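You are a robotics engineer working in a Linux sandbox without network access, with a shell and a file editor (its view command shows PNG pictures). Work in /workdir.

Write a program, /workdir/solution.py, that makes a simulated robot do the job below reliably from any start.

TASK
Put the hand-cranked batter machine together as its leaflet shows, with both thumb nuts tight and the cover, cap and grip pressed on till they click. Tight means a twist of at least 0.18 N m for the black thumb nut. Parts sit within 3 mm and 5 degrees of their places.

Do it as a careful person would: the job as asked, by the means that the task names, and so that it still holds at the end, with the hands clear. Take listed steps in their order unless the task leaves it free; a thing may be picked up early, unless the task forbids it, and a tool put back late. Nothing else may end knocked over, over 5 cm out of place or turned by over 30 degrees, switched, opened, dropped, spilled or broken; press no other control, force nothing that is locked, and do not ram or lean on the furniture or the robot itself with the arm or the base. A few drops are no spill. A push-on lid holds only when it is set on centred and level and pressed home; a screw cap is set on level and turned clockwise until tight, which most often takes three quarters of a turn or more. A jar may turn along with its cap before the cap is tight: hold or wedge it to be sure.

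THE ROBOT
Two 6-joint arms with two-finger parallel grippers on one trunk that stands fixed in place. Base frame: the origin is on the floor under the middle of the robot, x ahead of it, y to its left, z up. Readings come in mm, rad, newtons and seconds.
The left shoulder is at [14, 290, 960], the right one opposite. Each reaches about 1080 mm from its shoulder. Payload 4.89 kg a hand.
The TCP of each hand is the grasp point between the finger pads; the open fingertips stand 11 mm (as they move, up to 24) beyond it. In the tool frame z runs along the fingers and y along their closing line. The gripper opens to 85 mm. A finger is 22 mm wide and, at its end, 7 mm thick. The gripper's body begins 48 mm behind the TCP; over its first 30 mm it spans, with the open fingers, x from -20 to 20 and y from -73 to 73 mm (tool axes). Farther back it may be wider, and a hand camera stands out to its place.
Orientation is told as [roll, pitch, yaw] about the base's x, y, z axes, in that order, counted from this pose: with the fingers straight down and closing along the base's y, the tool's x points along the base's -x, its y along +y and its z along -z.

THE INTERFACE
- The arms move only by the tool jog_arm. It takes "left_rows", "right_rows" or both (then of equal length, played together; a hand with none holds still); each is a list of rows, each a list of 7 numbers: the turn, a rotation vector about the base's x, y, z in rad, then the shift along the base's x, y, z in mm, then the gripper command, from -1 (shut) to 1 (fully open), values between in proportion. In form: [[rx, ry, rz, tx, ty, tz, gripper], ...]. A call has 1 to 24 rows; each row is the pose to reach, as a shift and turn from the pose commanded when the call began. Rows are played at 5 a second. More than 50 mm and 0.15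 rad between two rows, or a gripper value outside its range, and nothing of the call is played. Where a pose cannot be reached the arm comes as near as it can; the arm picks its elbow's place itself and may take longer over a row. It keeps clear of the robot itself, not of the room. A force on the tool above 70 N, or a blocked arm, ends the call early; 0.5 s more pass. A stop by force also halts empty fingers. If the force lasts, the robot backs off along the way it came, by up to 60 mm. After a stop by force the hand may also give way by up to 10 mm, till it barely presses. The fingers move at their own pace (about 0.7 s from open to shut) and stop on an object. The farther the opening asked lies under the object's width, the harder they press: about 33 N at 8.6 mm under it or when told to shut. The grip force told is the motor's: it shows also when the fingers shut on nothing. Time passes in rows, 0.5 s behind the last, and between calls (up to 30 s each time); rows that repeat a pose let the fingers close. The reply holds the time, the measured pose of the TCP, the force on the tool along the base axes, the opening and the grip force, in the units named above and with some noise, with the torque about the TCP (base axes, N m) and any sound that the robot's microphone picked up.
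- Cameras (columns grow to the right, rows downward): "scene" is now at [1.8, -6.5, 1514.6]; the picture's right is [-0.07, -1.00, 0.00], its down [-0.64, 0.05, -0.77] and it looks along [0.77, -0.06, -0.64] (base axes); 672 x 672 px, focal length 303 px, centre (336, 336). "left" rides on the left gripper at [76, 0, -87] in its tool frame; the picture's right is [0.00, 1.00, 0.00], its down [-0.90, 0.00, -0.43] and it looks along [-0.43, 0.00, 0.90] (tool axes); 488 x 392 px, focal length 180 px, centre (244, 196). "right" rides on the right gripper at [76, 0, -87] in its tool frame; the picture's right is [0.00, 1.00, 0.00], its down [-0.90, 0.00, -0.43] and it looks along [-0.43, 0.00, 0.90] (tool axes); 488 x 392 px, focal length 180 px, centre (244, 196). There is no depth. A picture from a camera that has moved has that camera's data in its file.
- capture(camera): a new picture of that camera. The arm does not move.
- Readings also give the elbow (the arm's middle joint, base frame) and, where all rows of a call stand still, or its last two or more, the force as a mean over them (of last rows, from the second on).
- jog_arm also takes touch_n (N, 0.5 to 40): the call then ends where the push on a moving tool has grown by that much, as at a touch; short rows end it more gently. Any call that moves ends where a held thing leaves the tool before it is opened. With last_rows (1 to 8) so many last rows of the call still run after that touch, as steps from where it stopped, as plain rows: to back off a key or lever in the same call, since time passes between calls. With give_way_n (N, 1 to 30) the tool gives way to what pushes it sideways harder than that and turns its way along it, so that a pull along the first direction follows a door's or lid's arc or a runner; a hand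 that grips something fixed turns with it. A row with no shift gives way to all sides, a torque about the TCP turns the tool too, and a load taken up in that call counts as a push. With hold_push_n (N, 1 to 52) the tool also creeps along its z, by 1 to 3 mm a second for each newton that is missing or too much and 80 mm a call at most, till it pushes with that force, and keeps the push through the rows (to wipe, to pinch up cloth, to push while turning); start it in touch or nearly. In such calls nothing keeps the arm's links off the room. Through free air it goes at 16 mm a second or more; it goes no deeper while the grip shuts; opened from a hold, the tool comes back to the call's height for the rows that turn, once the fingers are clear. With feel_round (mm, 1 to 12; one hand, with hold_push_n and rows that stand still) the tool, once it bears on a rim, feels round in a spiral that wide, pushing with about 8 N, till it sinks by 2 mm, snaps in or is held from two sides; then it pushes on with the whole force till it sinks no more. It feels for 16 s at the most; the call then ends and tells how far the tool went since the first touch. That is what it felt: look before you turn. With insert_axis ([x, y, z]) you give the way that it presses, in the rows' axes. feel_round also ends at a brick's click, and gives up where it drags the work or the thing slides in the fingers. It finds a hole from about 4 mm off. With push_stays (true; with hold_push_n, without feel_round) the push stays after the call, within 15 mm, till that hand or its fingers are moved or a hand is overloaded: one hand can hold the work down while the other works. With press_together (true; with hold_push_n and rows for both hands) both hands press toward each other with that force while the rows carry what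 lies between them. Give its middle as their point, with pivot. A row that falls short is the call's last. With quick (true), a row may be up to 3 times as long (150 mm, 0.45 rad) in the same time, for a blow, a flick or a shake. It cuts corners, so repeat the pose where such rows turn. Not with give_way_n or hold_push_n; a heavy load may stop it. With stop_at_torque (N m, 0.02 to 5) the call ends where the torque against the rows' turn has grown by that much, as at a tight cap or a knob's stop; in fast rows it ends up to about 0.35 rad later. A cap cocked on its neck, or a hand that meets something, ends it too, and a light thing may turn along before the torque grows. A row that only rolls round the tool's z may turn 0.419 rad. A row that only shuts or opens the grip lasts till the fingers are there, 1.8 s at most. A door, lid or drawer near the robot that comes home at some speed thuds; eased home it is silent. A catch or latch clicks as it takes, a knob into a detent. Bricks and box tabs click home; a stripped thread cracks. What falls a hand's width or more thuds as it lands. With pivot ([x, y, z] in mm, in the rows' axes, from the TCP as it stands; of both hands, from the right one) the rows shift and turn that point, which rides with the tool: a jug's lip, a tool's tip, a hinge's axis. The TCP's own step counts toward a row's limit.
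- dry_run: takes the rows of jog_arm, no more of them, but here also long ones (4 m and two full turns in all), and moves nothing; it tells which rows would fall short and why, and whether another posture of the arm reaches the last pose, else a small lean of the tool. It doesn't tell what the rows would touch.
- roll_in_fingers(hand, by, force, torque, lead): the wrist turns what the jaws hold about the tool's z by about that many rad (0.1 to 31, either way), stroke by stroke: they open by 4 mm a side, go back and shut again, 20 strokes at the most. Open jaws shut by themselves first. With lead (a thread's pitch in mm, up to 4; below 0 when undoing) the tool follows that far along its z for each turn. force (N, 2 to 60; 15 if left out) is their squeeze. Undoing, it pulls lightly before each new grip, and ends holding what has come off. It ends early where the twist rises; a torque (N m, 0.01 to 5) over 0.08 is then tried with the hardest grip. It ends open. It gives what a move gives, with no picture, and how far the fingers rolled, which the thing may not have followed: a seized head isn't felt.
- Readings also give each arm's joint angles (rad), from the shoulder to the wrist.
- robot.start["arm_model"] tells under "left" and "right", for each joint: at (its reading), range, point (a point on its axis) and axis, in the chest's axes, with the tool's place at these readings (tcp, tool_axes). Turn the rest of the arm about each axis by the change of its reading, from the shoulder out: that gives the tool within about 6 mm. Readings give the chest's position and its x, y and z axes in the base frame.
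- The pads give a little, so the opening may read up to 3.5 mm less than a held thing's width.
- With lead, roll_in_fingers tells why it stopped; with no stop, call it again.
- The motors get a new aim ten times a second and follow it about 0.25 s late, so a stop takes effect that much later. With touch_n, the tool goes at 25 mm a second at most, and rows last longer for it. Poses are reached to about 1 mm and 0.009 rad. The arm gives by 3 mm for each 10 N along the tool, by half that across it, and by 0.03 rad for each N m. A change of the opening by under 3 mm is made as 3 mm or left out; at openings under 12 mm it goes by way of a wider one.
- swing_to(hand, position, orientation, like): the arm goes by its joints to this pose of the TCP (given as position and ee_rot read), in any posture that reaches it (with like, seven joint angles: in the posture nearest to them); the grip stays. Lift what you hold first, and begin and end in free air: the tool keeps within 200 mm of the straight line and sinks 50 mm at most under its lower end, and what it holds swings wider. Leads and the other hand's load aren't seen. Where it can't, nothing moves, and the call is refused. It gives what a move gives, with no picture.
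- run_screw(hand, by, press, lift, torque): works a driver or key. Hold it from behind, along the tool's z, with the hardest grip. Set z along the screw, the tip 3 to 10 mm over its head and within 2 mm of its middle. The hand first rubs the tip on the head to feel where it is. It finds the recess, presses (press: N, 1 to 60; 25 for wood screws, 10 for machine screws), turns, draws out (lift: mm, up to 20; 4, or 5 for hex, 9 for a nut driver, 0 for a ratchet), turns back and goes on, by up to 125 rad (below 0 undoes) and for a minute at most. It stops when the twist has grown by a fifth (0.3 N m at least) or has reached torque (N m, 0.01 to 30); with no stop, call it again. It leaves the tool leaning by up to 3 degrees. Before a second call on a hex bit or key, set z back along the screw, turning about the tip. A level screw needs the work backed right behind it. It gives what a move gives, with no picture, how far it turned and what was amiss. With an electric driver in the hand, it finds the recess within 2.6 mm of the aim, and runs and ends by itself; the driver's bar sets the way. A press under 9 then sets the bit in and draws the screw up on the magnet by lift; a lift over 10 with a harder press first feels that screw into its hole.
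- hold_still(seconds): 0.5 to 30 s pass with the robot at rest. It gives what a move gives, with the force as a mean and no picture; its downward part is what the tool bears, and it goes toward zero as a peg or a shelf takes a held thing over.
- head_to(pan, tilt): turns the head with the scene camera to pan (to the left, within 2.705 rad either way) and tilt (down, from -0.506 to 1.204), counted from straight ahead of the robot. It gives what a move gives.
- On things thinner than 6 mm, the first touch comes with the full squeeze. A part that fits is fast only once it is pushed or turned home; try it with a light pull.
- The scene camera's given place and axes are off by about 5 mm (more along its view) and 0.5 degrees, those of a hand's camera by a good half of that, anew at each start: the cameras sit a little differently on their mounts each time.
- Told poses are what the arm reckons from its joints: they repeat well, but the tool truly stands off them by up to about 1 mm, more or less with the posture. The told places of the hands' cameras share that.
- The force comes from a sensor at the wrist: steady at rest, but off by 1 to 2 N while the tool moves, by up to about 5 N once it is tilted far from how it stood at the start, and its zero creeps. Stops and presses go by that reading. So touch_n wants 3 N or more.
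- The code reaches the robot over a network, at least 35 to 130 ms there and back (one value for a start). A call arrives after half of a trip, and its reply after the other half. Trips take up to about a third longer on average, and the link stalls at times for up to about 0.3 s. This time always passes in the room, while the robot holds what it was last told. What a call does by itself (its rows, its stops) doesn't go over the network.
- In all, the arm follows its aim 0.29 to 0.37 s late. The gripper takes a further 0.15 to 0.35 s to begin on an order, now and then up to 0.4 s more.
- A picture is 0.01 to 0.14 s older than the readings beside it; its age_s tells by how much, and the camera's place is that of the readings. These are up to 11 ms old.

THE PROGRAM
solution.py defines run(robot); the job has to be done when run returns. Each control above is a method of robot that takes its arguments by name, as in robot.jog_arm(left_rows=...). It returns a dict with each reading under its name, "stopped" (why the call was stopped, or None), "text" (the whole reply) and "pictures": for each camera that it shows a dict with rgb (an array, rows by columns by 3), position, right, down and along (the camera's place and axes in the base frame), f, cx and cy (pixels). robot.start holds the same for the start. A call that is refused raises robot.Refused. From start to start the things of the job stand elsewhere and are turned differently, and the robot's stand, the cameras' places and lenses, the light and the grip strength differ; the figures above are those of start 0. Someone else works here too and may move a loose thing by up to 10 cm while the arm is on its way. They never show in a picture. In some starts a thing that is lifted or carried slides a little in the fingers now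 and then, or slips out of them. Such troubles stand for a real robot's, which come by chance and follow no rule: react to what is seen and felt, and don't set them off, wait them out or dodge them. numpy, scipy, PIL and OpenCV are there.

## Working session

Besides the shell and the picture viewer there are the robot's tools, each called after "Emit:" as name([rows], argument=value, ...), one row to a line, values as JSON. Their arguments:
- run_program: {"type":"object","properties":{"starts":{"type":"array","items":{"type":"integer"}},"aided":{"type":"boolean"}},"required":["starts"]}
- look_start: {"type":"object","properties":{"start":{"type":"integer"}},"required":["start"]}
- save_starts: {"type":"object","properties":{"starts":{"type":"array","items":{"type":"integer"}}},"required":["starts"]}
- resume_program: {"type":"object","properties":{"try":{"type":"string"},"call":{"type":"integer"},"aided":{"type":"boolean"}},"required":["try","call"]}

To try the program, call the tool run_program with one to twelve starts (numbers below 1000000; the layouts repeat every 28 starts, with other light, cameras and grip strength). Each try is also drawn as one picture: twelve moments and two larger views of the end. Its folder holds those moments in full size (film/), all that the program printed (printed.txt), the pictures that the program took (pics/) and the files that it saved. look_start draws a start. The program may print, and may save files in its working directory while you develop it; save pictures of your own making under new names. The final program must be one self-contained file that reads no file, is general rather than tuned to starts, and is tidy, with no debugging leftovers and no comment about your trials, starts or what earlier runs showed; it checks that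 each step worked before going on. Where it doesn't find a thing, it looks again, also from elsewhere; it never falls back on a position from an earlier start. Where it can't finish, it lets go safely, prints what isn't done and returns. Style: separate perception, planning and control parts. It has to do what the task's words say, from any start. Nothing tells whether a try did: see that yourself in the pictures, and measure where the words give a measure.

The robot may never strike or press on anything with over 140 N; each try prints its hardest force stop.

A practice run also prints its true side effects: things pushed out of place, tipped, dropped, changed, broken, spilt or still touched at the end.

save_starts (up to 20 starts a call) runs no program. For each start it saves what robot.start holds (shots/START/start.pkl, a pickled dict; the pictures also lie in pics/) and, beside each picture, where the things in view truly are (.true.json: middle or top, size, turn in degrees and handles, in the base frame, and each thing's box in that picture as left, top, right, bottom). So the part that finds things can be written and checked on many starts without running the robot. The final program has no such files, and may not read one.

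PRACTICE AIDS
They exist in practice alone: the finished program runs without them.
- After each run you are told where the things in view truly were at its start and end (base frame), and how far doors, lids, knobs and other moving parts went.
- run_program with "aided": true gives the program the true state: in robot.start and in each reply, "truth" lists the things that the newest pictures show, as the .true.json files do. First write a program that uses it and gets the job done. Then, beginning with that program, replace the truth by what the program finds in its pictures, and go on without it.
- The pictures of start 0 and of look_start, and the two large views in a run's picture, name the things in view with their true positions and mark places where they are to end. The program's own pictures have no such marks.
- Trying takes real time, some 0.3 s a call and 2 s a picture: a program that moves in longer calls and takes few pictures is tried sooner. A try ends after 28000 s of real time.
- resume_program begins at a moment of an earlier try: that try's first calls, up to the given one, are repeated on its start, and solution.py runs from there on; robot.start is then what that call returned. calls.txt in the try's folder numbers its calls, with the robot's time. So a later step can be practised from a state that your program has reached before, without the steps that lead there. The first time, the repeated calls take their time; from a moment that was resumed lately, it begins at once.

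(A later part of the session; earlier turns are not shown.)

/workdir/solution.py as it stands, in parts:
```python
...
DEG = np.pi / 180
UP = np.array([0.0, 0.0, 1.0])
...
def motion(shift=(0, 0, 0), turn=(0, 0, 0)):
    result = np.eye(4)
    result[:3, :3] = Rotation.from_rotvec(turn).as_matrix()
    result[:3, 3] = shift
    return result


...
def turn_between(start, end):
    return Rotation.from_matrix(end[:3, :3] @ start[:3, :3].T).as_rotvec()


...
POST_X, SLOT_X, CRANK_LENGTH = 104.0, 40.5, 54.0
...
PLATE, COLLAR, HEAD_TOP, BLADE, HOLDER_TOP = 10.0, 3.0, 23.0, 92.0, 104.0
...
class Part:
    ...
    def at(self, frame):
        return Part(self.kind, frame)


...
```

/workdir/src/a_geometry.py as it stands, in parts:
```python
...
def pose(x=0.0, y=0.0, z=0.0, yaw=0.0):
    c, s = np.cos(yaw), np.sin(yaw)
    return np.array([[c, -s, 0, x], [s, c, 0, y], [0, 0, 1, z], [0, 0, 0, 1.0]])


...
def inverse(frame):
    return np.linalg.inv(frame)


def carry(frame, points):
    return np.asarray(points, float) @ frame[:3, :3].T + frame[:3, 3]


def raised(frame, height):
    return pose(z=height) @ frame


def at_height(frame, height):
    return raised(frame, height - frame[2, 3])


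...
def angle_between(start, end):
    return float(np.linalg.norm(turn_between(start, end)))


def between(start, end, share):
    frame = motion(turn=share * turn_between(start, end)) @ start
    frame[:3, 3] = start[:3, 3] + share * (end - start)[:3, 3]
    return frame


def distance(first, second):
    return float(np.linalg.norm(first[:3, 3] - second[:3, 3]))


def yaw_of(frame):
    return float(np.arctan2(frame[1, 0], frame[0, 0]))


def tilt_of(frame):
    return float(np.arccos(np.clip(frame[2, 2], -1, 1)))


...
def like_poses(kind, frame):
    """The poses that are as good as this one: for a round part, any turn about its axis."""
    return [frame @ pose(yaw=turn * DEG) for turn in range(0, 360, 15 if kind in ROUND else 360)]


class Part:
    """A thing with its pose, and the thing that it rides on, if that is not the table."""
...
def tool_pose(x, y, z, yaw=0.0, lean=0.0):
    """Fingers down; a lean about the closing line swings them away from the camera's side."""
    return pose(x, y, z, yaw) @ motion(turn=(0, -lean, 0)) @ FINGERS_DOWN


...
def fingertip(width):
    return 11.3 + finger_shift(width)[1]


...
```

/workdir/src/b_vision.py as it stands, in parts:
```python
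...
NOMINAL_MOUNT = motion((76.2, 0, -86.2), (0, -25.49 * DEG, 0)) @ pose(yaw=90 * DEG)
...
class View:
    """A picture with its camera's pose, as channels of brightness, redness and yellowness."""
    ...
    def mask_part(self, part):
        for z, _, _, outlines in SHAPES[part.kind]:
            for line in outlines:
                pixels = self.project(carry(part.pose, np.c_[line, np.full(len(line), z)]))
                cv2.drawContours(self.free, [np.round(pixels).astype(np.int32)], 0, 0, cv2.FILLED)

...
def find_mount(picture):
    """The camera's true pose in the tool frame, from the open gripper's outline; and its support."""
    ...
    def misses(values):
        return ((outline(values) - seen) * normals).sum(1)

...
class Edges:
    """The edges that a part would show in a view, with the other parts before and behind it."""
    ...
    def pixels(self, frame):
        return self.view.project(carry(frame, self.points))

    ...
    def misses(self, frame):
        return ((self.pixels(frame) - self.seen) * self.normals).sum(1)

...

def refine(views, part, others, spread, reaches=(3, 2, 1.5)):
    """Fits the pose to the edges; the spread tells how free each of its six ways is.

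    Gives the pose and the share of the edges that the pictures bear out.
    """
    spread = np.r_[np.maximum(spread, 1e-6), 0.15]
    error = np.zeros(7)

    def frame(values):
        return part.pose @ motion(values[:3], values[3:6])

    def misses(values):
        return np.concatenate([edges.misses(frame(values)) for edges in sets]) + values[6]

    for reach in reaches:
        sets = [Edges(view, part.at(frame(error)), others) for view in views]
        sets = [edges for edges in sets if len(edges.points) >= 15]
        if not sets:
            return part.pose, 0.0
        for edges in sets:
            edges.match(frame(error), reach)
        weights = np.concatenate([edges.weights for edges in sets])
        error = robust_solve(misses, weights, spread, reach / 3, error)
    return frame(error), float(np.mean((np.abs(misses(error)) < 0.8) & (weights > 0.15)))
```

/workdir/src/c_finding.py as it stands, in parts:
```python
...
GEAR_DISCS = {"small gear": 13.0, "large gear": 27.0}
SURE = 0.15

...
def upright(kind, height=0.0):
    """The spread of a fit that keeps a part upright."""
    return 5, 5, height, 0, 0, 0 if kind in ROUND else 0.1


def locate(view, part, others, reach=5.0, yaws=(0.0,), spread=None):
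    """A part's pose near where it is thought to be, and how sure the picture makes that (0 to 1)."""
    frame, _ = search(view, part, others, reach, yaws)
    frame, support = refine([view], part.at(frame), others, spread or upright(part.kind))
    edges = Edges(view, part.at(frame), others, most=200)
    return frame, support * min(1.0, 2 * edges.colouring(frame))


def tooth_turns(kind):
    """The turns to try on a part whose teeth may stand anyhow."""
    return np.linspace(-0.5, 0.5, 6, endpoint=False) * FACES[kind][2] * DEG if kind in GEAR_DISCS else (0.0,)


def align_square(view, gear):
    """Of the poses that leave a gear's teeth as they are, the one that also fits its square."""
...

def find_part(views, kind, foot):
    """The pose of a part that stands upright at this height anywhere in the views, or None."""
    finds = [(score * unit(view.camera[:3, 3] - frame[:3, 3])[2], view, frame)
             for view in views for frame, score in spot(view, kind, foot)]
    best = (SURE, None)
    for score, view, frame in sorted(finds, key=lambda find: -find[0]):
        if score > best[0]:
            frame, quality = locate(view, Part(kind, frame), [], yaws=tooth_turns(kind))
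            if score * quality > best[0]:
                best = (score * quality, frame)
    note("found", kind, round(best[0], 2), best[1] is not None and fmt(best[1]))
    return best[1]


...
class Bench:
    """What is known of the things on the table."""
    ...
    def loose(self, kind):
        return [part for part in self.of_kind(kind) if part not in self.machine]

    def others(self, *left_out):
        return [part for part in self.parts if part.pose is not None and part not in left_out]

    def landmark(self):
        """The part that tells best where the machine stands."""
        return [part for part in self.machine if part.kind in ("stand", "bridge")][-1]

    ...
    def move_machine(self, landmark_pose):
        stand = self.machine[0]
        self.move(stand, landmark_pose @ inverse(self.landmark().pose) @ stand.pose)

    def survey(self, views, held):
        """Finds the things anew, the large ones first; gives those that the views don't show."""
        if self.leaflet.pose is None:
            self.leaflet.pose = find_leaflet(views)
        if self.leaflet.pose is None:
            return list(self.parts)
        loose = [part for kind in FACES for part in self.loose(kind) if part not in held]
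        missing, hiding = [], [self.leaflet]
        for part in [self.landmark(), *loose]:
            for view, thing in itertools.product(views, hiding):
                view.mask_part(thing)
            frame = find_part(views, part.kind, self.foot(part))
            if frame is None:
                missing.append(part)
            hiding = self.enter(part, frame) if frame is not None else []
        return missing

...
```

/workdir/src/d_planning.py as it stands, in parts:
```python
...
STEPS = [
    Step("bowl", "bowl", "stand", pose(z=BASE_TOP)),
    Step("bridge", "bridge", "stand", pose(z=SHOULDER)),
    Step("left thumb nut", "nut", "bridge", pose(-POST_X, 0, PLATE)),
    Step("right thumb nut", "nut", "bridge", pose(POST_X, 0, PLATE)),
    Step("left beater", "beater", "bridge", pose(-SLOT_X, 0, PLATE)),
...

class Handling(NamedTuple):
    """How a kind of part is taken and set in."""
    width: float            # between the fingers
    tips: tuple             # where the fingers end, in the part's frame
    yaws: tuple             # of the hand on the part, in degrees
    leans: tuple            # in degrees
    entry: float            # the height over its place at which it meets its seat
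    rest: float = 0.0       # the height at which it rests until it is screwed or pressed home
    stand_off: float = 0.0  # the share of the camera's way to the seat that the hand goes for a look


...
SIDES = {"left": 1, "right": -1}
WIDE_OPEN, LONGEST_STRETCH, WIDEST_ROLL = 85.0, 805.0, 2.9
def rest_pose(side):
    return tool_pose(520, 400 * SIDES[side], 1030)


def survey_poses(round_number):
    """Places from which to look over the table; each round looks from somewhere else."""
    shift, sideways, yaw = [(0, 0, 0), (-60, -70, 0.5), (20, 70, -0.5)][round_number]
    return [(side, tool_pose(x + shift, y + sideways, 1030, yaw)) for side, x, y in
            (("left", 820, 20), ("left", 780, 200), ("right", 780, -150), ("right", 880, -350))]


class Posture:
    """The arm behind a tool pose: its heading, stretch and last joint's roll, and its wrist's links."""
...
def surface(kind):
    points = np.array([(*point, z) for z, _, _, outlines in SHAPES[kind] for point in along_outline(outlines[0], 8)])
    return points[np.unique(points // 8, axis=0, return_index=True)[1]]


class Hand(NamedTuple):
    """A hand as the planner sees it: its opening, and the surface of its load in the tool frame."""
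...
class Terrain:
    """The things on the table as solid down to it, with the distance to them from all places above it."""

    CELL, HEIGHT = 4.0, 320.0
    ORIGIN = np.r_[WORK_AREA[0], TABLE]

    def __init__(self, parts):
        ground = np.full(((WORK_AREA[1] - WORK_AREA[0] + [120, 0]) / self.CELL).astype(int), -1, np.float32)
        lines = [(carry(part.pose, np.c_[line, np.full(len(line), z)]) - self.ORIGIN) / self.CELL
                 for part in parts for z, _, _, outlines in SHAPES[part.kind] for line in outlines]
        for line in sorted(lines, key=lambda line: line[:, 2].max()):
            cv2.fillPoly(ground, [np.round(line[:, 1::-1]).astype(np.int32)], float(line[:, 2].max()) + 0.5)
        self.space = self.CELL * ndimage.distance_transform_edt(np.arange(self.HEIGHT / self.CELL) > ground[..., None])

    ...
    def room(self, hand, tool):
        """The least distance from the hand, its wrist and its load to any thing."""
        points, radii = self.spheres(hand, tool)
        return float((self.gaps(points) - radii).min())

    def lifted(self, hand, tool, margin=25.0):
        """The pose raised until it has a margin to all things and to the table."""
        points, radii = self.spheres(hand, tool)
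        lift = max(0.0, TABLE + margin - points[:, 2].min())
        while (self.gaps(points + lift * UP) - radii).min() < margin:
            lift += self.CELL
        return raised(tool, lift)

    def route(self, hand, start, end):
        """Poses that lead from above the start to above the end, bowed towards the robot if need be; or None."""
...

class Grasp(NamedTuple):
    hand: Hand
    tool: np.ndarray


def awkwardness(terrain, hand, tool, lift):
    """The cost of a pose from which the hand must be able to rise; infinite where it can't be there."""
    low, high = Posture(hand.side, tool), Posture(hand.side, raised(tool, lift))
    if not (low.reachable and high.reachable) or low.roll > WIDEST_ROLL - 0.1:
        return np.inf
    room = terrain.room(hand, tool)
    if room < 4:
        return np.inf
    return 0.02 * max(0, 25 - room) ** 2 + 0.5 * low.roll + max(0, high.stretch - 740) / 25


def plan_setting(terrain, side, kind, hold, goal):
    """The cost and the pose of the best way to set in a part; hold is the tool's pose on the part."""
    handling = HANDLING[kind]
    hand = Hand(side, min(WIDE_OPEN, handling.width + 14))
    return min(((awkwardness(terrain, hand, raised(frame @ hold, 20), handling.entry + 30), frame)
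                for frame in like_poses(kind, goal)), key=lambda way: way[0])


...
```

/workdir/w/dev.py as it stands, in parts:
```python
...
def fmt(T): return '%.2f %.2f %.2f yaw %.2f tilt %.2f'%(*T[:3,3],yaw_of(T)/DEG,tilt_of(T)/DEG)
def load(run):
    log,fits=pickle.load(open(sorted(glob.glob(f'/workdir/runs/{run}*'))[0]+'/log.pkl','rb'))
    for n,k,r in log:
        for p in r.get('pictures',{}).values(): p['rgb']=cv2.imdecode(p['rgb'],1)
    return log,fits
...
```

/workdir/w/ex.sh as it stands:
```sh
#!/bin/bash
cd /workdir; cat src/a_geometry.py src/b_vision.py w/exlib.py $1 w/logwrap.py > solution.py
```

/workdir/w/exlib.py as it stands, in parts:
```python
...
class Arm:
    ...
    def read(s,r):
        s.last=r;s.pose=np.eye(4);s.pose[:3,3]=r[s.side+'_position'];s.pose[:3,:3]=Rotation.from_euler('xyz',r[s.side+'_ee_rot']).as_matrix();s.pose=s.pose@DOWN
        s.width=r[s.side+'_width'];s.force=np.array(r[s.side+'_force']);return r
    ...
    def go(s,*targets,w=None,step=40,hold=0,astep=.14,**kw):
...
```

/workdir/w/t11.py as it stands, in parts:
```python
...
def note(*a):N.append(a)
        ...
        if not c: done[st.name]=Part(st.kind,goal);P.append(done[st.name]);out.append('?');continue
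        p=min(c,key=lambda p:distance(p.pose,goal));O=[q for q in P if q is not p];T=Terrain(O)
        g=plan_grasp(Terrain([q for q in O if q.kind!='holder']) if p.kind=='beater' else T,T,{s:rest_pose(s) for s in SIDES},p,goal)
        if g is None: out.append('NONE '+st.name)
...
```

View /workdir/w/a.png

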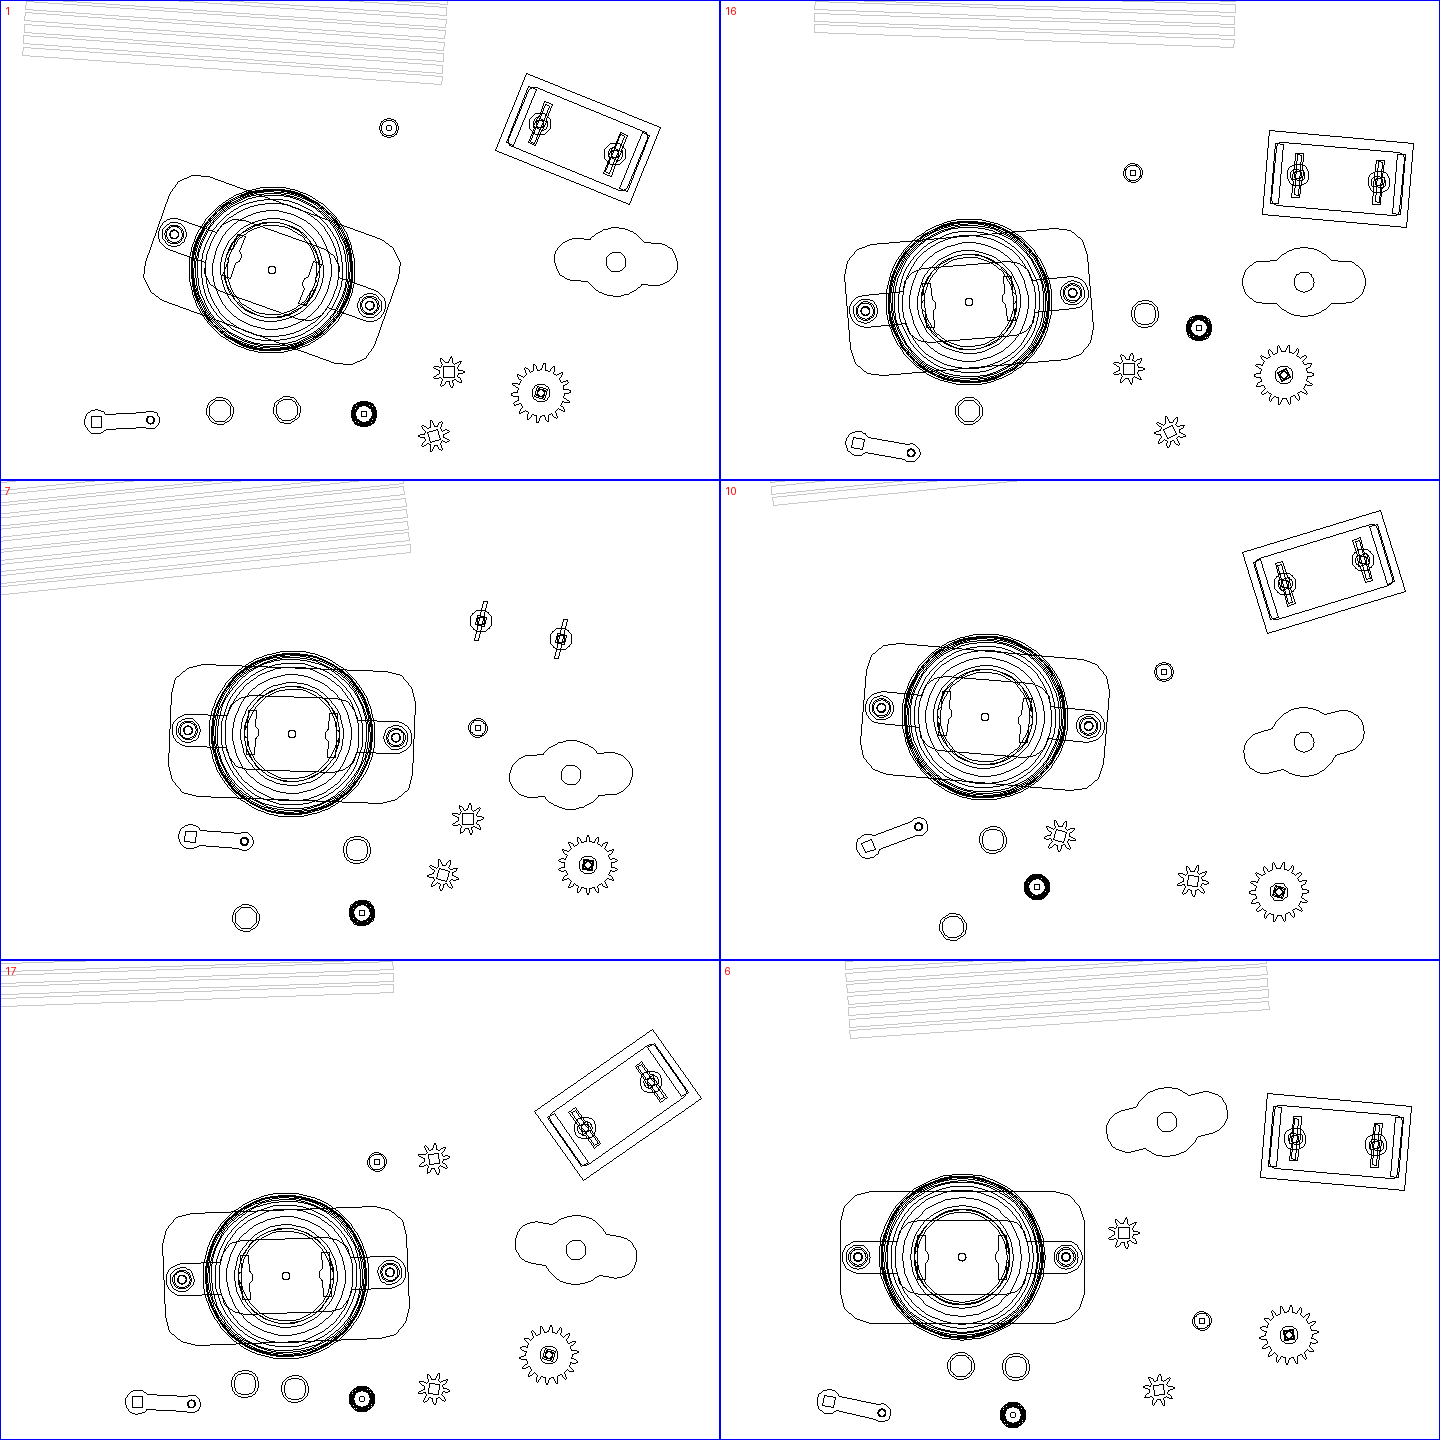

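```bash
cd /workdir && python - <<'E'
d=open('src/d_planning.py').read()
i=d.index('class Handling');j=d.index('SIDES = ')
d=d[:i]+'''class Seat(NamedTuple):
    """How a kind of part goes in."""
    entry: float            # the height over its place at which it meets its seat
    rest: float = 0.0       # the height at which it rests until it is screwed or pressed home
    stand_off: float = 0.0  # the share of the camera's way to the seat that the hand goes for a look


SEATS = {"bowl": Seat(8, stand_off=1.0), "bridge": Seat(22, stand_off=0.4), "nut": Seat(12, rest=7.5),
         "beater": Seat(BLADE), "small gear": Seat(20), "large gear": Seat(15, stand_off=0.3),
         "cover": Seat(25, rest=1.3, stand_off=0.6), "crank": Seat(20), "cap": Seat(11, rest=1.5),
         "grip": Seat(21, rest=1.5)}


class Pinch(NamedTuple):
    """A place to take a part by."""
    width: float            # between the fingers
    tips: tuple             # where the fingers end, in the part's frame
    yaws: tuple = (0,)      # of the hand on the part, in degrees; each also turned by half a turn
    leans: tuple = (0,)     # in degrees; each either way

    def holds(self):
        """The tool's poses in the part's frame."""
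        x, y, z = self.tips
        leans = np.unique(np.outer(np.radians(self.leans), (1, -1)))
        return [tool_pose(x, y, z + 11 * abs(np.sin(lean)), yaw * DEG + flip, lean) @ pose(z=-fingertip(self.width))
                for yaw in self.yaws for flip in (0, np.pi) for lean in leans]


# The surest pinch comes first.
PINCHES = {
    "bowl": [Pinch(3, (0, -79, 69))],
    "bridge": [Pinch(74, (0, 0, -5), leans=(0, 10))],
    "nut": [Pinch(27.5, (0, 0, 4)), Pinch(27.5, (0, 0, 7.5)), Pinch(27.5, (0, 0, 3), leans=(10, 20))],
    "beater": [Pinch(10, (0, 0, 5.5), (0, 90), (0, 10, 20, 30))],
    "small gear": [Pinch(31, (0, 0, 2), tuple(range(10, 180, 20)), (0, 10, 20))],
    "large gear": [Pinch(10, (0, 0, 30), (0, 90), (0, 10))],
    "cover": [Pinch(68.5, (0, 0, 8), (0, 12, -12), (0, 15)), Pinch(68.5, (0, 0, 14), (0, 24, -24), (0, 15, 25)),
              Pinch(42, (SLOT_X, 0, 10), (0, 25, -25), (0, 15)), Pinch(42, (-SLOT_X, 0, 10), (0, 25, -25), (0, 15))],
    "crank": [Pinch(15, (25, 0, 1.5), leans=(0, 10, 20)), Pinch(24, (0, 0, 1.5), (0, 15, -15), (0, 10, 20)),
              Pinch(8, (CRANK_LENGTH, 0, 11), (0, 30, 60, 90, 120, 150), (0, 15))],
    "cap": [Pinch(19, (0, 0, 2.5), leans=(0, 10, 20, 28))],
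    "grip": [Pinch(25, (0, 0, 14), leans=(0, 15, 25))],
}
'''+d[j:]
d=d.replace('CELL, HEIGHT = 4.0, 320.0','CELL, HEIGHT = np.array([4.0, 4.0, 2.0]), 300.0')
d=d.replace('+ [120, 0]) / self.CELL).astype','+ [120, 0]) / self.CELL[:2]).astype')
d=d.replace('''        self.space = self.CELL * ndimage.distance_transform_edt(np.arange(self.HEIGHT / self.CELL) > ground[..., None])''','''        free = np.arange(self.HEIGHT / self.CELL[2]) > ground[..., None]
        self.space = ndimage.distance_transform_edt(free, sampling=self.CELL)''')
d=d.replace('lift += self.CELL','lift += 4')
i=d.index('class Grasp');j=d.index('def awkwardness')
d=d[:i]+'''class Grasp(NamedTuple):
    """The hand as it comes down, the tool's pose in the part's frame, and the part's width there."""
    hand: Hand
    hold: np.ndarray
    width: float


'''+d[j:]
i=d.index('def plan_setting')
d=d[:i]+'''def plan_setting(terrain, hand, kind, hold, goal):
    """The cost and the part's pose of the best way to set it in, with room to let go."""
    hand = Hand(hand.side, min(WIDE_OPEN, hand.width + 14))
    return min(((awkwardness(terrain, hand, raised(frame @ hold, 20), SEATS[kind].entry + 30), frame)
                for frame in like_poses(kind, goal)), key=lambda way: way[0])


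def plan_grasp(others, tools, part, goal):
    """The best grasp that takes a part to its goal, or None; tools tells where each hand is now."""
    terrain = Terrain(others)
    surroundings = Terrain([other for other in others if other is not part.base]) if part.base else terrain
    lift = BLADE + 30 if part.kind == "beater" else 60
    ways = []
    for (rank, pinch), side in itertools.product(enumerate(PINCHES[part.kind]), tools):
        for hold in pinch.holds():
            base_cost, setting = plan_setting(terrain, Hand(side, pinch.width), part.kind, hold, goal)
            base_cost += 2 * rank + 8 * tilt_of(hold @ FINGERS_DOWN)
            for turn, slack in itertools.product(like_poses(part.kind, pose()), (24, 14)):
                hand, tool = Hand(side, min(WIDE_OPEN, pinch.width + slack)), part.pose @ turn @ hold
                cost = (base_cost + awkwardness(surroundings, hand, tool, lift) - slack / 10
                        + distance(tools[side], tool) / 400 + 0.6 * angle_between(tools[side], tool))
                if cost < np.inf:
                    ways.append((cost, Grasp(hand, turn @ hold, pinch.width), setting @ hold))
    for cost, grasp, end in sorted(ways, key=lambda way: way[0])[:40]:
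        loaded = Hand(grasp.hand.side, grasp.width, carry(inverse(grasp.hold), surface(part.kind)))
        if terrain.route(loaded, part.pose @ grasp.hold, end):
            note("plan", part.kind, grasp.hand[:2], fmt(part.pose @ grasp.hold @ FINGERS_DOWN), "room %.0f cost %.1f set yaw %.0f" % (surroundings.room(grasp.hand, part.pose @ grasp.hold), cost, yaw_of(end @ FINGERS_DOWN) / DEG))
            return grasp
    return None


'''
d=d.replace("0.02 * max(0, 25 - room) ** 2","0.01 * max(0, 25 - room) ** 2 + max(0, 9 - room)").replace("if room < 4:","if room < 3:")
open('src/d_planning.py','w').write(d)
t=open('w/t11.py').read()
t=t.replace(";T=Terrain(O)","").replace("Terrain([q for q in O if q.kind!='holder']) if p.kind=='beater' else T,T,","O,")
t=t.replace("    done={","""    bs=[p for p in P if p.kind=='beater']
    if not any(p.kind=='holder' for p in P) and len(bs)==2:P.append(Part('holder',at_height(between(bs[0].pose,bs[1].pose,.5),740)))
    for b in bs:b.base=([p for p in P if p.kind=='holder']+[None])[0]
    done={""")
open('w/t11.py','w').write(t)
E
(python w/t11.py $(seq 0 13) > /tmp/a.txt & python w/t11.py $(seq 14 27) > /tmp/b.txt; wait; cat /tmp/a.txt /tmp/b.txt | sed 's/\.00//g')
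```

```text
0 12s l l l r r r r r r r r 
   cap ('right', 33) 904.98 -102.27 769.24 yaw 103 tilt 10 room 12 cost 7.4 set yaw 21 r
1 12s l l l r r r r r r r r r r
2 13s l l 
   nut ('right', 51.5) 667.65 -72.32 769.98 yaw 9 tilt 20 room 23 cost 6.0 set yaw 20 r r r r r r r r r r
3 13s l l 
   nut ('left', 51.5) 644.70 20.61 769.98 yaw -11 tilt 20 room 16 cost 6.8 set yaw -15 r r r r r r r r r r
4 11s l l 
   nut ('left', 51.5) 647.36 -3.73 769.24 yaw -32 tilt 10 room 12 cost 6.5 set yaw -17 r r r r r r r r r r
5 14s l l r r r r r r r r r r r
6 14s l l 
   nut ('left', 41.5) 649.82 -0.03 769.24 yaw -13 tilt 10 room 9 cost 8.2 set yaw -15 r r r 
   small gear ('right', 45) 791.01 -165.38 767.95 yaw -19 tilt 10 room 8 cost 7.4 set yaw 160 r r r r r r
7 14s l l l r r r r r r r 
   crank ('right', 32) 691.97 -3.82 778.37 yaw -5 tilt 15 room 16 cost 6.2 set yaw -2 r r
8 12s l l 
   nut ('left', 51.5) 668.32 -6.21 769.24 yaw 31 tilt 10 room 16 cost 6.0 set yaw -25 r r r r r r r r r r
9 10s l l l 
   nut ('right', 51.5) 657.13 -68.19 769.24 yaw 48 tilt 10 room 11 cost 6.8 set yaw 9 r r r r r r r r r
10 13s l l 
   nut ('left', 51.5) 695.77 -32.25 769.24 yaw -10 tilt 10 room 13 cost 6.4 set yaw -5 r r r 
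   small gear ('left', 45) 703.78 -104.23 767.95 yaw -93 tilt 10 room 8 cost 10.1 set yaw 95 r r r r r r
11 13s l l 
   nut ('left', 51.5) 649.02 -5.91 769.24 yaw -46 tilt 10 room 14 cost 6.1 set yaw -14 r r r 
   small gear ('right', 45) 742 -185 766.41 yaw 106 tilt 0 room 13 cost 6.2 set yaw -79 r r r r r r
12 12s l l 
   nut ('left', 41.5) 647.77 24.75 769.24 yaw -10 tilt 10 room 8 cost 9.5 set yaw -13 r r r r r r r l r r
13 12s l l l r r r 
   small gear ('right', 55) 773.72 -171.89 768.70 yaw 109 tilt 20 room 20 cost 6.4 set yaw -61 r r r r r r
14 13s l l l r r r r r r r r r r
15 12s l l 
   nut ('left', 51.5) 689.84 -18.81 769.98 yaw -15 tilt 20 room 21 cost 6.4 set yaw -18 r r r r r r r r r r
16 13s l l 
   nut ('left', 51.5) 640.61 -7.97 769.98 yaw -7 tilt 20 room 18 cost 6.7 set yaw -10 r r r r r r 
   cover ('right', 85.0) 776.18 -339.91 773.54 yaw -66 tilt 15 room 12 cost 6.7 set yaw -61 r r r
17 13s l l 
   nut ('left', 41.5) 633.13 -1.81 769.24 yaw -48 tilt 10 room 9 cost 8.7 set yaw -13 
   nut ('right', 51.5) 626.79 -55.82 769.24 yaw 11 tilt 10 room 10 cost 6.7 set yaw 17 r r r r r r r r r
18 12s l l l r r r r r r r r r r
19 14s l l l r r r r r r r r r r
20 13s l l l r r r r r r r r 
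   cap ('right', 43) 918.79 -91.84 769.93 yaw 89 tilt 28 room 22 cost 6.5 set yaw 34 r
21 14s l l 
   nut ('left', 51.5) 621.81 -5.13 769.24 yaw -42 tilt 10 room 13 cost 6.5 set yaw -11 r r r r r r r r r r
22 11s l l 
   nut ('left', 51.5) 650.18 0.24 769.24 yaw -49 tilt 10 room 13 cost 6.6 set yaw -16 r r r r r r r r r r
23 9s l l l r r r 
   small gear ('right', 55) 761 -214 766.41 yaw 104 tilt 0 room 13 cost 6.0 set yaw -87 r r r r r r
24 11s l l l r r r r r r r r r r
25 15s l l 
   nut ('left', 51.5) 623.11 -1.19 769.24 yaw -25 tilt 10 room 12 cost 6.3 set yaw -19 
   nut ('right', 51.5) 645 -83 772.21 yaw 17 tilt 0 room 6 cost 8.0 set yaw 11 r r r r r r r r r
26 13s l l 
   nut ('right', 51.5) 672.65 -48.32 769.98 yaw 9 tilt 20 room 12 cost 7.7 set yaw 33 r r r r r r r r r r
27 13s l l l r r r r r r r r r r
```

```bash
cd /workdir && python - <<'E'
b=open('src/b_vision.py').read()
b=b.replace('''def refine(views, part, others, spread, reaches=(3, 2, 1.5)):
    """Fits the pose to the edges; the spread tells how free each of its six ways is.
''','''def refine(views, part, others, spread, pivot=np.eye(4), reaches=(3, 2, 1.5)):
    """Fits the pose to the edges; the spread tells how free it is along and about the pivot's axes.
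''').replace("return part.pose @ motion(values[:3], values[3:6])","return part.pose @ pivot @ motion(values[:3], values[3:6]) @ inverse(pivot)")
open('src/b_vision.py','w').write(b)
c=open('src/c_finding.py').read()
c=c.replace('''def find_part(views''','''def locate_gripped(view, part, others):
    """A part's pose once the fingers have shut on it, which squares flat sides up with the pads."""
    yaws = (0, np.pi / 2) if part.kind == "large gear" else tooth_turns(part.kind)
    frame, quality = locate(view, part, others, 4.0, yaws, (5, 5, 0, 0, 0, 0) if part.kind == "beater" else None)
    note("gripped", part.kind, fmt(frame), "q %.2f" % quality, "nominal", fmt(part.pose))
    return align_square(view, part.at(frame)) if part.kind == "small gear" else frame


def locate_carried(view, part, others, width):
    """A held part's pose: the one that it had, unless the picture shows that it has slid or tipped."""
    pivot = inverse(part.pose) @ view.tool @ pose(z=fingertip(width) - 6)
    spread = (4, 1, 4, 0.1, 0.1, 0.01) if part.kind == "bowl" else (4, 0.3, 4, 0.005, 0.1, 0.005)
    frame, support = refine([view], part, others, spread, pivot, reaches=(8, 5, 3, 2, 1.5))
    edges = Edges(view, part, others)
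    edges.seen = edges.pixels(frame)
    change = np.sqrt(np.mean(edges.misses(part.pose) ** 2))
    kept = refine([view], part, others, np.zeros(6), reaches=(1.5,))[1]
    note("carried", part.kind, fmt(part.pose), "->", fmt(frame), "change %.2f support %.2f kept %.2f" % (change, support, kept))
    return frame if change > 0.9 and support > kept + 0.1 else part.pose


def find_part(views''')
c=c.replace('''    def survey(self, views, held):''','''    def sight(self, view, part, reach=8.0, yaws=(0.0,), spread=None):
        """Corrects a part's pose from a close view; tells whether it is there."""
        frame, quality = locate(view, part, self.others(part), reach, yaws, spread)
        note("sight", part.kind, fmt(frame), "q %.2f moved %.1f" % (quality, distance(frame, part.pose)))
        if quality > SEEN and part is self.landmark():
            self.move_machine(frame)
        elif quality > SEEN:
            self.move(part, frame)
        return quality > SEEN

    def survey(self, views):''').replace("for part in self.loose(kind) if part not in held]","for part in self.loose(kind)]")
c=c.replace("SURE = 0.15","FOUND, SEEN = 0.15, 0.3").replace("(SURE, None)","(FOUND, None)")
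open('src/c_finding.py','w').write(c)
d=open('src/d_planning.py').read()
d=d.replace('(("left", 820, 20), ("left", 780, 200), ("right", 780, -150), ("right", 880, -350))','(("right", 780, -150), ("right", 880, -350), ("left", 820, 20), ("left", 780, 200))')
d=d.replace("[(0, 0, 0), (-60, -70, 0.5), (20, 70, -0.5)]","[(0, 0, 0), (-70, -60, 0.5), (-20, 70, -0.5)]")
open('src/d_planning.py','w').write(d)
E
cat > src/e_control.py <<'E'
# ======================================================================================
# Control: one arm's moves
# ======================================================================================

class Mishap(Exception):
    """Something went wrong that another try may put right."""


class Arm:
    """One arm with its gripper and camera, and the part that it holds."""

    ROWS, TURN_STEP, ROLL_STEP = 24, 0.14, 0.41

    def __init__(self, robot, side):
        self.robot, self.side = robot, side
        self.mounts = []
        self.opening = WIDE_OPEN
        self.part, self.hold, self.held_width = None, None, 0.0
        self.clicked = False
        self.read(robot.start)
        self.aim, self.readings = self.pose, 1

    def read(self, reply):
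        self.pose = motion(reply[f"{self.side}_position"],
                           Rotation.from_euler("xyz", reply[f"{self.side}_ee_rot"]).as_rotvec()) @ FINGERS_DOWN
        self.width = reply[f"{self.side}_width"]
        self.roll_range = reply.get(f"{self.side} joints allow a turn about the tool's z of", (0.0, 0.0))
        self.clicked |= any(sound in str(reply.get("heard")) for sound in ("snap", "click"))
        if self.part and abs(self.width - self.held_width) > min(5.0, self.held_width / 2):
            self.part = None

    def hand(self, opening=None):
        if self.part:
            return Hand(self.side, self.width, carry(inverse(self.hold), surface(self.part.kind)))
        return Hand(self.side, self.opening if opening is None else opening)

    def play(self, poses, **options):
        """Plays poses as rows; tells whether they all ran.

        Rows count from the commanded pose, which is kept track of as the aim: each reading lies a little
        off it, so it is averaged over them, and taken anew when a call ends elsewhere.
        """
        grip = float(np.clip(2 * self.opening / WIDE_OPEN - 1, -1, 1))
        for first in range(0, len(poses), self.ROWS):
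            batch = poses[first:first + self.ROWS]
            rows = [np.r_[turn_between(self.aim, each), (each - self.aim)[:3, 3], grip].tolist() for each in batch]
            if not self.jog(rows, batch[-1], **options):
                return False
        return True

    def jog(self, rows, end, **options):
        reply = self.robot.jog_arm(**{f"{self.side}_rows": rows}, **options)
        self.read(reply)
        elsewhere = reply["stopped"] or "hold_push_n" in options or distance(end, self.pose) > 2.5
        self.readings = 1 if elsewhere else min(self.readings + 1, 8)
        self.aim = between(end, self.pose, 1 / self.readings)
        return not reply["stopped"]

    def move(self, *waypoints, step=40.0, settle=1, **options):
        """Goes through the waypoints at an even pace of this step a row."""
        points = [self.aim, *waypoints]
        times = np.cumsum([0] + [max(distance(a, b) / step, angle_between(a, b) / self.TURN_STEP, 1e-6)
                                 for a, b in zip(points, points[1:])])
        stations = np.interp(np.linspace(0, times[-1], int(np.ceil(times[-1])) + 1)[1:-1], times, range(len(points)))
        poses = [between(points[int(station)], points[int(station) + 1], station % 1) for station in stations]
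        return self.play(poses + [points[-1]] * (1 + settle), **options)

    def rise(self, height):
        return self.move(raised(self.aim, height), step=15.0)

    def touch(self, end, force=5.0, step=2.0):
        """Goes towards a pose until it touches something; tells whether it did."""
        return not self.move(end, step=step, settle=0, touch_n=force)

    def open_to(self, opening):
        self.opening = min(opening, WIDE_OPEN)
        self.play([self.aim])

    def grab(self, part, hold, width):
        """Shuts the fingers; tells whether they hold something of this width."""
        self.open_to(0.0)
        if abs(self.width - width) < min(2.5, width / 2):
            self.part, self.hold, self.held_width = part, hold, self.width
        return self.part is not None

    def let_go(self):
        self.part = None
        self.open_to(self.width + 14)

    def push(self, force, **options):
        self.play([self.aim] * 4, hold_push_n=force, **options)

    def roll(self, angle, sink=0.0, **options):
        """Rolls the upright hand clockwise, as seen from above, while it sinks."""
        shares = np.linspace(0, 1, int(abs(angle) / self.ROLL_STEP) + 2)[1:]
        rows = [[0.0, 0.0, -angle * share, 0.0, 0.0, -sink * share, 2 * self.opening / WIDE_OPEN - 1]
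                for share in shares]
        end = motion(self.aim[:3, 3] - sink * UP, -angle * UP) @ motion(-self.aim[:3, 3]) @ self.aim
        return self.jog(np.array(rows).tolist(), end, **options)

    def twist(self, angle, lead, torque):
        """Turns what is between the fingers, stroke by stroke; tells whether the torque was reached."""
        reply = self.robot.roll_in_fingers(hand=self.side, by=angle, lead=lead, torque=torque)
        self.read(reply)
        self.aim, self.readings, self.opening = self.pose, 1, self.width
        return "torque asked for" in str(reply["stopped"])

    def look(self, calibrate=False):
        """A new view; with the fingers wide open it can also show how the camera sits on the hand."""
        picture = self.robot.capture(camera=self.side)["pictures"][self.side]
        if calibrate:
            self.mounts.append(find_mount(picture))
            note("mount", self.side, self.mounts[-1][0][:3, 3].round(2), round(self.mounts[-1][1], 2))
        mount, total = NOMINAL_MOUNT, 1e-9
        for found, support in self.mounts:
            total += support ** 4
            mount = between(mount, found, support ** 4 / total)
        return View(picture, mount, self.width)


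E
cat > src/f_job.py <<'E'
# ======================================================================================
# The job
# ======================================================================================

ATTEMPTS = 5
HOVER = 45.0
PITCH, FREE_RUN, TIGHT = 1.25, 34.0, 0.3
PRESSED = {"cover": 36.0, "cap": 0.0, "grip": 0.0}      # with the fingers this far apart


class Assembly:
    """Takes the leaflet's steps in turn, and checks each one."""

    def __init__(self, robot):
        self.arms = {side: Arm(robot, side) for side in SIDES}
        self.bench = Bench()
        self.done = {"stand": self.bench.machine[0]}
        self.unsure = True

    def travel(self, arm, end, opening=None):
        """Goes over the things to a pose, with the other arm out of the way."""
        for other in self.arms.values():
            if other is not arm:
                self.park(other)
        self.cross(arm, end, opening)

    def park(self, arm):
        if distance(arm.aim, rest_pose(arm.side)) > 10:
            self.cross(arm, rest_pose(arm.side))

    def cross(self, arm, end, opening=None):
        route = Terrain(self.bench.others(arm.part)).route(arm.hand(opening), arm.aim, end)
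        if route is None:
            raise Mishap("there is no way there")
        if opening not in (None, arm.opening):
            arm.move(route[0], settle=0)
            arm.open_to(opening)
        if not arm.move(*route, end, step=30.0 if arm.part else 40.0) or distance(arm.pose, end) > 10:
            raise Mishap("the hand didn't get there")

    def survey(self, needed):
        """Looks over the table, from other places too, until the needed parts are found."""
        for round_number in range(3):
            views = []
            for side, tool in survey_poses(round_number):
                self.travel(self.arms[side], tool, WIDE_OPEN)
                views.append(self.arms[side].look(calibrate=True))
            missing = [part.kind for part in self.bench.survey(views) if part in needed]
            if not missing:
                self.unsure = False
                return
        raise Mishap("nowhere to be seen: " + ", ".join(missing))

    def goal(self, step):
        return self.done[step.base].pose @ step.offset

    def hover_over(self, part, goal):
        """Brings a hand over the part until a close look bears the grasp out; gives the arm and the grasp."""
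        for _ in range(4):
            tools = {side: arm.aim for side, arm in self.arms.items()}
            grasp = plan_grasp(self.bench.others(part), tools, part, goal)
            if grasp is None:
                raise Mishap("no hand can get at it")
            arm, tool = self.arms[grasp.hand.side], part.pose @ grasp.hold
            self.travel(arm, raised(tool, HOVER), grasp.hand.width)
            view = arm.look()
            if part.base and not self.bench.sight(view, part.base):
                raise Mishap(f"the {part.base.kind} isn't where it was")
            if not self.bench.sight(view, part, yaws=tooth_turns(part.kind),
                                    spread=(1, 1, 0, 0, 0, 0.005) if part.base else None):
                raise Mishap("it isn't where it was")
            if part.kind in GEAR_DISCS:
                part.pose = align_square(view, part)
            if distance(tool, part.pose @ grasp.hold) < 3.5 and angle_between(tool, part.pose @ grasp.hold) < 0.1:
                break
        return arm, grasp

    def take(self, part, goal):
        """Picks the part up; gives the arm that holds it."""
        arm, grasp = self.hover_over(part, goal)
        tool = part.pose @ grasp.hold
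        arm.move(raised(tool, HOVER - 10), settle=0)
        if arm.touch(tool, force=8.0, step=5.0) and distance(arm.pose, tool) > 2:
            arm.rise(HOVER)
            raise Mishap("the fingers met something on their way down")
        if not arm.grab(part, grasp.hold, grasp.width):
            arm.open_to(grasp.hand.width)
            arm.rise(HOVER)
            raise Mishap("the fingers didn't close on it as they should")
        view = arm.look()
        expected = part.at(at_height(view.tool @ inverse(grasp.hold), part.pose[2, 3]))
        arm.hold = inverse(locate_gripped(view, expected, self.bench.others(part))) @ view.tool
        arm.rise(BLADE + 15 if part.kind == "beater" else 15)
        return arm

    def setting(self, arm, step):
        """The pose in which the held part is to end."""
        if not arm.part:
            raise Mishap("it slipped out of the fingers")
        terrain = Terrain(self.bench.others(arm.part))
        cost, frame = plan_setting(terrain, arm.hand(), step.kind, arm.hold, self.goal(step))
        if cost == np.inf:
            raise Mishap("the hand can't set it in as it is held")
        return frame

    def line_up(self, arm, step):
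        """Looks at the held part and its seat together, and brings it over the seat; gives its goal."""
        part, base, seat = arm.part, self.done[step.base], SEATS[step.kind]
        goal = self.setting(arm, step)
        turn = inverse(self.goal(step)) @ goal
        shift = seat.stand_off * (goal - goal @ arm.hold @ NOMINAL_MOUNT)[:2, 3]
        terrain = Terrain(self.bench.others(part))
        self.travel(arm, terrain.lifted(arm.hand(), pose(*shift) @ terrain.lifted(arm.hand(), goal @ arm.hold)))
        view = arm.look()
        held = part.at(view.tool @ inverse(arm.hold))
        held.pose = locate_carried(view, held, self.bench.others(part), arm.width)
        arm.hold = inverse(held.pose) @ view.tool
        view.mask_part(held)
        if not self.bench.sight(view, self.bench.landmark()):
            raise Mishap("the machine isn't where it was")
        if base.kind in ("beater", "crank"):
            self.bench.sight(view, base, reach=3.0, spread=(1, 1, 0, 0, 0.03 * (base.kind == "crank"), 0.02))
        goal = self.goal(step) @ turn
        note("goal", fmt(goal), "tool", fmt(goal @ arm.hold @ FINGERS_DOWN))
        above = raised(goal, seat.entry + 5) @ arm.hold
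        arm.move(at_height(above, arm.aim[2, 3]), step=20.0, settle=0)
        arm.move(above, step=20.0)
        return goal

    def set_in(self, arm, step):
        """Lowers the held part into its seat, feeling for it where it doesn't go in at once."""
        for _ in range(3):
            goal = self.line_up(arm, step)
            end = raised(goal, SEATS[step.kind].rest) @ arm.hold
            above = arm.aim
            arm.touch(raised(end, -2))
            note("gap", (arm.pose - end)[:3, 3].round(1))
            if arm.part and arm.pose[2, 3] > end[2, 3] + 2.5:
                arm.push(8.0, feel_round=4.0, insert_axis=[0, 0, -1])
                note("gap after feel", (arm.pose - end)[:3, 3].round(1))
            if not arm.part or arm.pose[2, 3] < end[2, 3] + 2.5:
                return goal
            arm.rise(above[2, 3] - arm.pose[2, 3])
        raise Mishap("it doesn't go in")

    def screw_down(self, arm):
        """Starts the held nut on its thread, runs it down in long strokes and tightens it."""
        nut = arm.aim @ inverse(arm.hold)
        start = motion(nut[:3, 3])
        turned_by = float(np.clip(max(arm.roll_range) - 0.4, 0.3, 2.2))
        arm.move(*(start @ pose(z=-PITCH * angle / (2 * np.pi), yaw=-angle) @ inverse(start) @ arm.aim
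                   for angle in np.linspace(0, turned_by, 20)))
        width = arm.width
        arm.let_go()
        arm.move(start @ tool_pose(0, 0, 3 + fingertip(width), yaw_of(arm.aim @ FINGERS_DOWN)))
        running = True
        while running and turned_by < FREE_RUN - 0.5:
            arm.roll(min(arm.roll_range) + 0.15)
            arm.open_to(width - 3.5)
            angle = min(max(arm.roll_range) - 0.15, FREE_RUN - turned_by)
            running = arm.roll(angle, PITCH * angle / (2 * np.pi), stop_at_torque=0.1)
            turned_by += angle
            arm.open_to(width + 12)
        if not any(arm.twist(25.0, PITCH, TIGHT) for _ in range(2)):
            raise Mishap("it doesn't get tight")

    def press_home(self, arm, part):
        """Presses on the part with the fingertips, harder and harder, until it clicks."""
        opening = PRESSED[part.kind]
        x, y, z = carry(part.pose, (0, 0, CORNERS[part.kind][:, 2].max()))
        tool = tool_pose(x, y, z + fingertip(opening), yaw_of(arm.aim @ FINGERS_DOWN))
        arm.move(at_height(tool, max(arm.aim[2, 3], tool[2, 3] + 10)))
        arm.open_to(opening)
        arm.move(raised(tool, 10), step=15.0)
        arm.touch(raised(tool, -3), force=4.0)
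        note("press from", round((arm.pose - tool)[2, 3], 1))
        for force in (15, 25, 35, 45, 52):
            if not arm.clicked:
                arm.push(force)
        arm.rise(30)
        arm.open_to(opening + 50)
        if not arm.clicked:
            raise Mishap("it doesn't click")

    def check_seated(self, arm, part, goal):
        spread = (3, 3, 3, 0.05, 0.05, 0 if part.kind in ROUND else 0.1)
        frame, quality = locate(arm.look(), part.at(goal), self.bench.others(part), spread=upright(part.kind))
        note("seated", part.kind, fmt(frame), "q %.2f off %.1f %.1f" % (quality, distance(frame, goal), angle_between(frame, goal) / DEG))
        if quality > SEEN:
            part.pose = frame

    def put_on(self, step, part):
        arm = self.take(part, self.goal(step))
        arm.clicked = False
        goal = self.set_in(arm, step)
        part.pose, part.base = goal, self.done[step.base]
        if step.kind == "nut":
            self.screw_down(arm)
        else:
            arm.let_go()
        arm.rise(35)
        if step.kind in PRESSED and not arm.clicked:
            self.press_home(arm, part)
        self.check_seated(arm, part, goal)
        self.bench.machine.append(part)
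        self.done[step.name] = part

    def put_back(self, arm):
        """Sets the held part down where it was taken."""
        tool = arm.part.pose @ arm.hold
        self.travel(arm, raised(tool, BLADE + 10 if arm.part.kind == "beater" else 20))
        arm.touch(raised(tool, -5))
        arm.let_go()
        arm.rise(HOVER)

    def free_hands(self):
        for arm in self.arms.values():
            if arm.part:
                self.put_back(arm)

    def do(self, step):
        part = min(self.bench.loose(step.kind), key=lambda part: distance(part.pose, self.goal(step)))
        for _ in range(ATTEMPTS):
            note("step", step.kind, step.name, self)
            if self.unsure:
                self.survey([self.bench.landmark(), part.base or part])
            try:
                return self.put_on(step, part)
            except Mishap as mishap:
                print(f"{step.name}: {mishap}")
                self.unsure = True
                self.free_hands()
        raise Mishap(f"the {step.name} failed {ATTEMPTS} times")

    def build(self):
        self.survey(list(self.bench.parts))
        for step in STEPS:
            self.do(step)

    def withdraw(self):
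        self.free_hands()
        for arm in self.arms.values():
            self.park(arm)


def run(robot):
    assembly = Assembly(robot)
    for stage in (assembly.build, assembly.withdraw):
        try:
            stage()
        except (Mishap, robot.Refused) as reason:
            print(f"Stopped: {reason}")
    left = [step.name for step in STEPS if step.name not in assembly.done]
    print("Not done: " + ", ".join(left) if left else "The batter machine is together.")
E
cat > w/logwrap.py <<'E'

# ---- development wrapper
import pickle as _pk, builtins as _b, traceback as _tb, time as _time, base64 as _b64
_NAMES={'stand':'machine stand','bowl':'batter bowl','bridge':'gear bridge','beater':'paddle beater','small gear':'small gear','large gear':'large gear','crank':'crank arm','nut':'black thumb nut','cover':'gear cover','cap':'hub cap','grip':'crank grip'}
def _l(v): return ','.join('%g'%round(x,3) for x in v)
class _Log:
    def __init__(s, robot):
        s._r = robot; s.start = robot.start; s.Refused = robot.Refused; s.log = [('start', {}, robot.start)]; s.last = robot.start; s.kind='stand'
        s.f = open('calls_log.txt', 'w')
    def __getattr__(s, name):
        def call(**kw):
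            try: r = getattr(s._r, name)(**kw)
            except s.Refused as e:
                print('REFUSED', name, e); raise
            s.log.append((name, kw, r)); n=len(s.log)-1+_BASE
            if 'left_position' in r:
                s.last = r
                h = kw.get('hand') or ('left' if 'left_rows' in kw else 'right')
                rows = kw.get(h + '_rows', [[0] * 7])
                ex = {k[:40]: (('touch' if 'changed by as much' in v else v[:130]) if isinstance(v, str) else v) for k, v in r.items() if v and not k.startswith(('stopped in', 'left_', 'right_', 'left joints', 'right joints', 'chest', 'head', 'text', 'truth', 'time_s', 'pictures'))}
                line = '#%d %.0fs %s n%d %s p %s r %s F %s T %s w%.1f %s' % (n, r['time_s'], h[0], len(rows), ' '.join('%s=%s'%(k[:6],v) for k, v in kw.items() if not k.endswith('t_rows') and k != 'hand'), _l(r[h + '_position']), _l(r[h + '_ee_rot']), _l(r[h + '_force']), _l(r[h + '_wrist_torque']), r[h + '_width'], ex or '')
            else:
                line = '#%d %s' % (n, name) + ''.join(' | TRUE %s z%g yaw %g tilt %g'%(_l(t['centre'][:2]),t['foot_top_z'][0],t['yaw'],t['tilt']) for t in r.get('truth',[]) if _NAMES[s.kind] in t['name'])
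                if _A: _FITS.append((len(s.log)-1,_state(_A)))
            s.f.write(line + '\n'); s.f.flush()
            return r
        return call
_run = run
_L = _A = None
_FITS = []
_BASE = 0
_RESUME = None
def _state(A):
    P=A.bench.parts;ix=lambda p:None if p is None else P.index(p)
    return dict(parts=[(p.kind,p.pose,ix(p.base)) for p in P],machine=[ix(p) for p in A.bench.machine],done={k:ix(p) for k,p in A.done.items()},arms={s:dict(mounts=list(a.mounts),opening=a.opening,hold=a.hold,part=ix(a.part),width=a.width) for s,a in A.arms.items()})
def _restore(A,S):
    P=[Part(k,T) for k,T,b in S['parts']]
    for p,(k,T,b) in zip(P,S['parts']): p.base=None if b is None else P[b]
    A.bench.parts=P;A.bench.leaflet=P[0];A.bench.machine=[P[i] for i in S['machine']];A.done={k:P[i] for k,i in S['done'].items()};A.unsure=False
    for s,a in A.arms.items(): a.mounts=S['arms'][s]['mounts'];a.opening=S['arms'][s]['opening']
def print(*a):
    _b.print(*a)
    if _L: _L.f.write('>> ' + ' '.join(map(str, a)) + '\n')
def note(*a):
    global _A
    if a[0]=='step':
        _L.kind=a[1];_A=a[3];a=('==== STEP',a[2]);_FITS.append((('step',a[1],len(_L.log)-1+_BASE),_state(_A)))
    _L.f.write('   ' + ' '.join(map(str, a)) + '\n')
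def fmt(T): return '%.1f %.1f %.1f yaw %.1f tilt %.1f' % (*T[:3, 3], yaw_of(T) / DEG, tilt_of(T) / DEG)
def _resumed(self):
    _restore(self,_pk.loads(_b64.b64decode(_RESUME)))
    for step in STEPS:
        if step.name not in self.done: self.do(step)
def run(robot):
    global _L
    _L = _Log(robot); t = _time.time()
    if _RESUME: Assembly.build=_resumed
    try: _run(_L)
    except Exception: note(_tb.format_exc()); print('CRASH', _tb.format_exc().splitlines()[-1])
    finally:
        print('real time %.0f cpu %.0f' % (_time.time() - t, _time.process_time()))
        for n, k, r in _L.log:
            for p in r.get('pictures', {}).values(): p['rgb'] = cv2.imencode('.png', np.asarray(p['rgb']))[1]
        _pk.dump((_L.log, _FITS), open('log.pkl', 'wb')); _L.f.close()
E
cat > w/build.py <<'E'
"""build.py dev [extra.py] | final | resume RUN STEPNAME [extra.py]"""
import sys,glob,re,pickle,base64
src=''.join(open(f).read() for f in sorted(glob.glob('/workdir/src/[a-f]*.py')))
mode=sys.argv[1];extra=''.join(open(f).read() for f in sys.argv[2:] if f.endswith('.py'))
if mode=='final': src=''.join(l for l in src.splitlines(True) if not l.lstrip().startswith('note('))
else:
    src+=open('/workdir/w/logwrap.py').read()
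    if mode=='resume':
        d=sorted(glob.glob(f'/workdir/runs/{sys.argv[2]}*'))[0];log,fits=pickle.load(open(d+'/log.pkl','rb'))
        key,S=[f for f in fits if isinstance(f[0],tuple) and f[0][1]==sys.argv[3]][0]
        n=max(int(l[1:].split()[0]) for l in open(d+'/calls_log.txt') if l[0]=='#' and 'capture' not in l and int(l[1:].split()[0])<=key[2])
        src+='_BASE=%d\n_RESUME=%r\n'%(n,base64.b64encode(pickle.dumps(S)));print('resume',d[9:],'call',n)
    src+=extra
open('/workdir/solution.py','w').write(src);compile(src,'s','exec')
E
cat > w/last.sh <<'E'
#!/bin/bash
d=$(ls -d /workdir/runs/${1:-}*|tail -1); cut -c1-${2:-230} $d/calls_log.txt
E
python w/build.py dev && python -c "
exec(open('w/dev.py').read())
for r in range(3): print([round(Posture(s,t).stretch) for s,t in survey_poses(r)])
print(Posture('left',rest_pose('left')).stretch)"
```

```text
[727, 777, 811, 713]
[650, 710, 783, 672]
[736, 767, 766, 679]
461.83021631206225
```

```bash
cd /workdir && sed -i 's/("left", 820, 20)/("left", 800, 20)/' src/d_planning.py && python w/build.py dev
```

```text
(no output)
```

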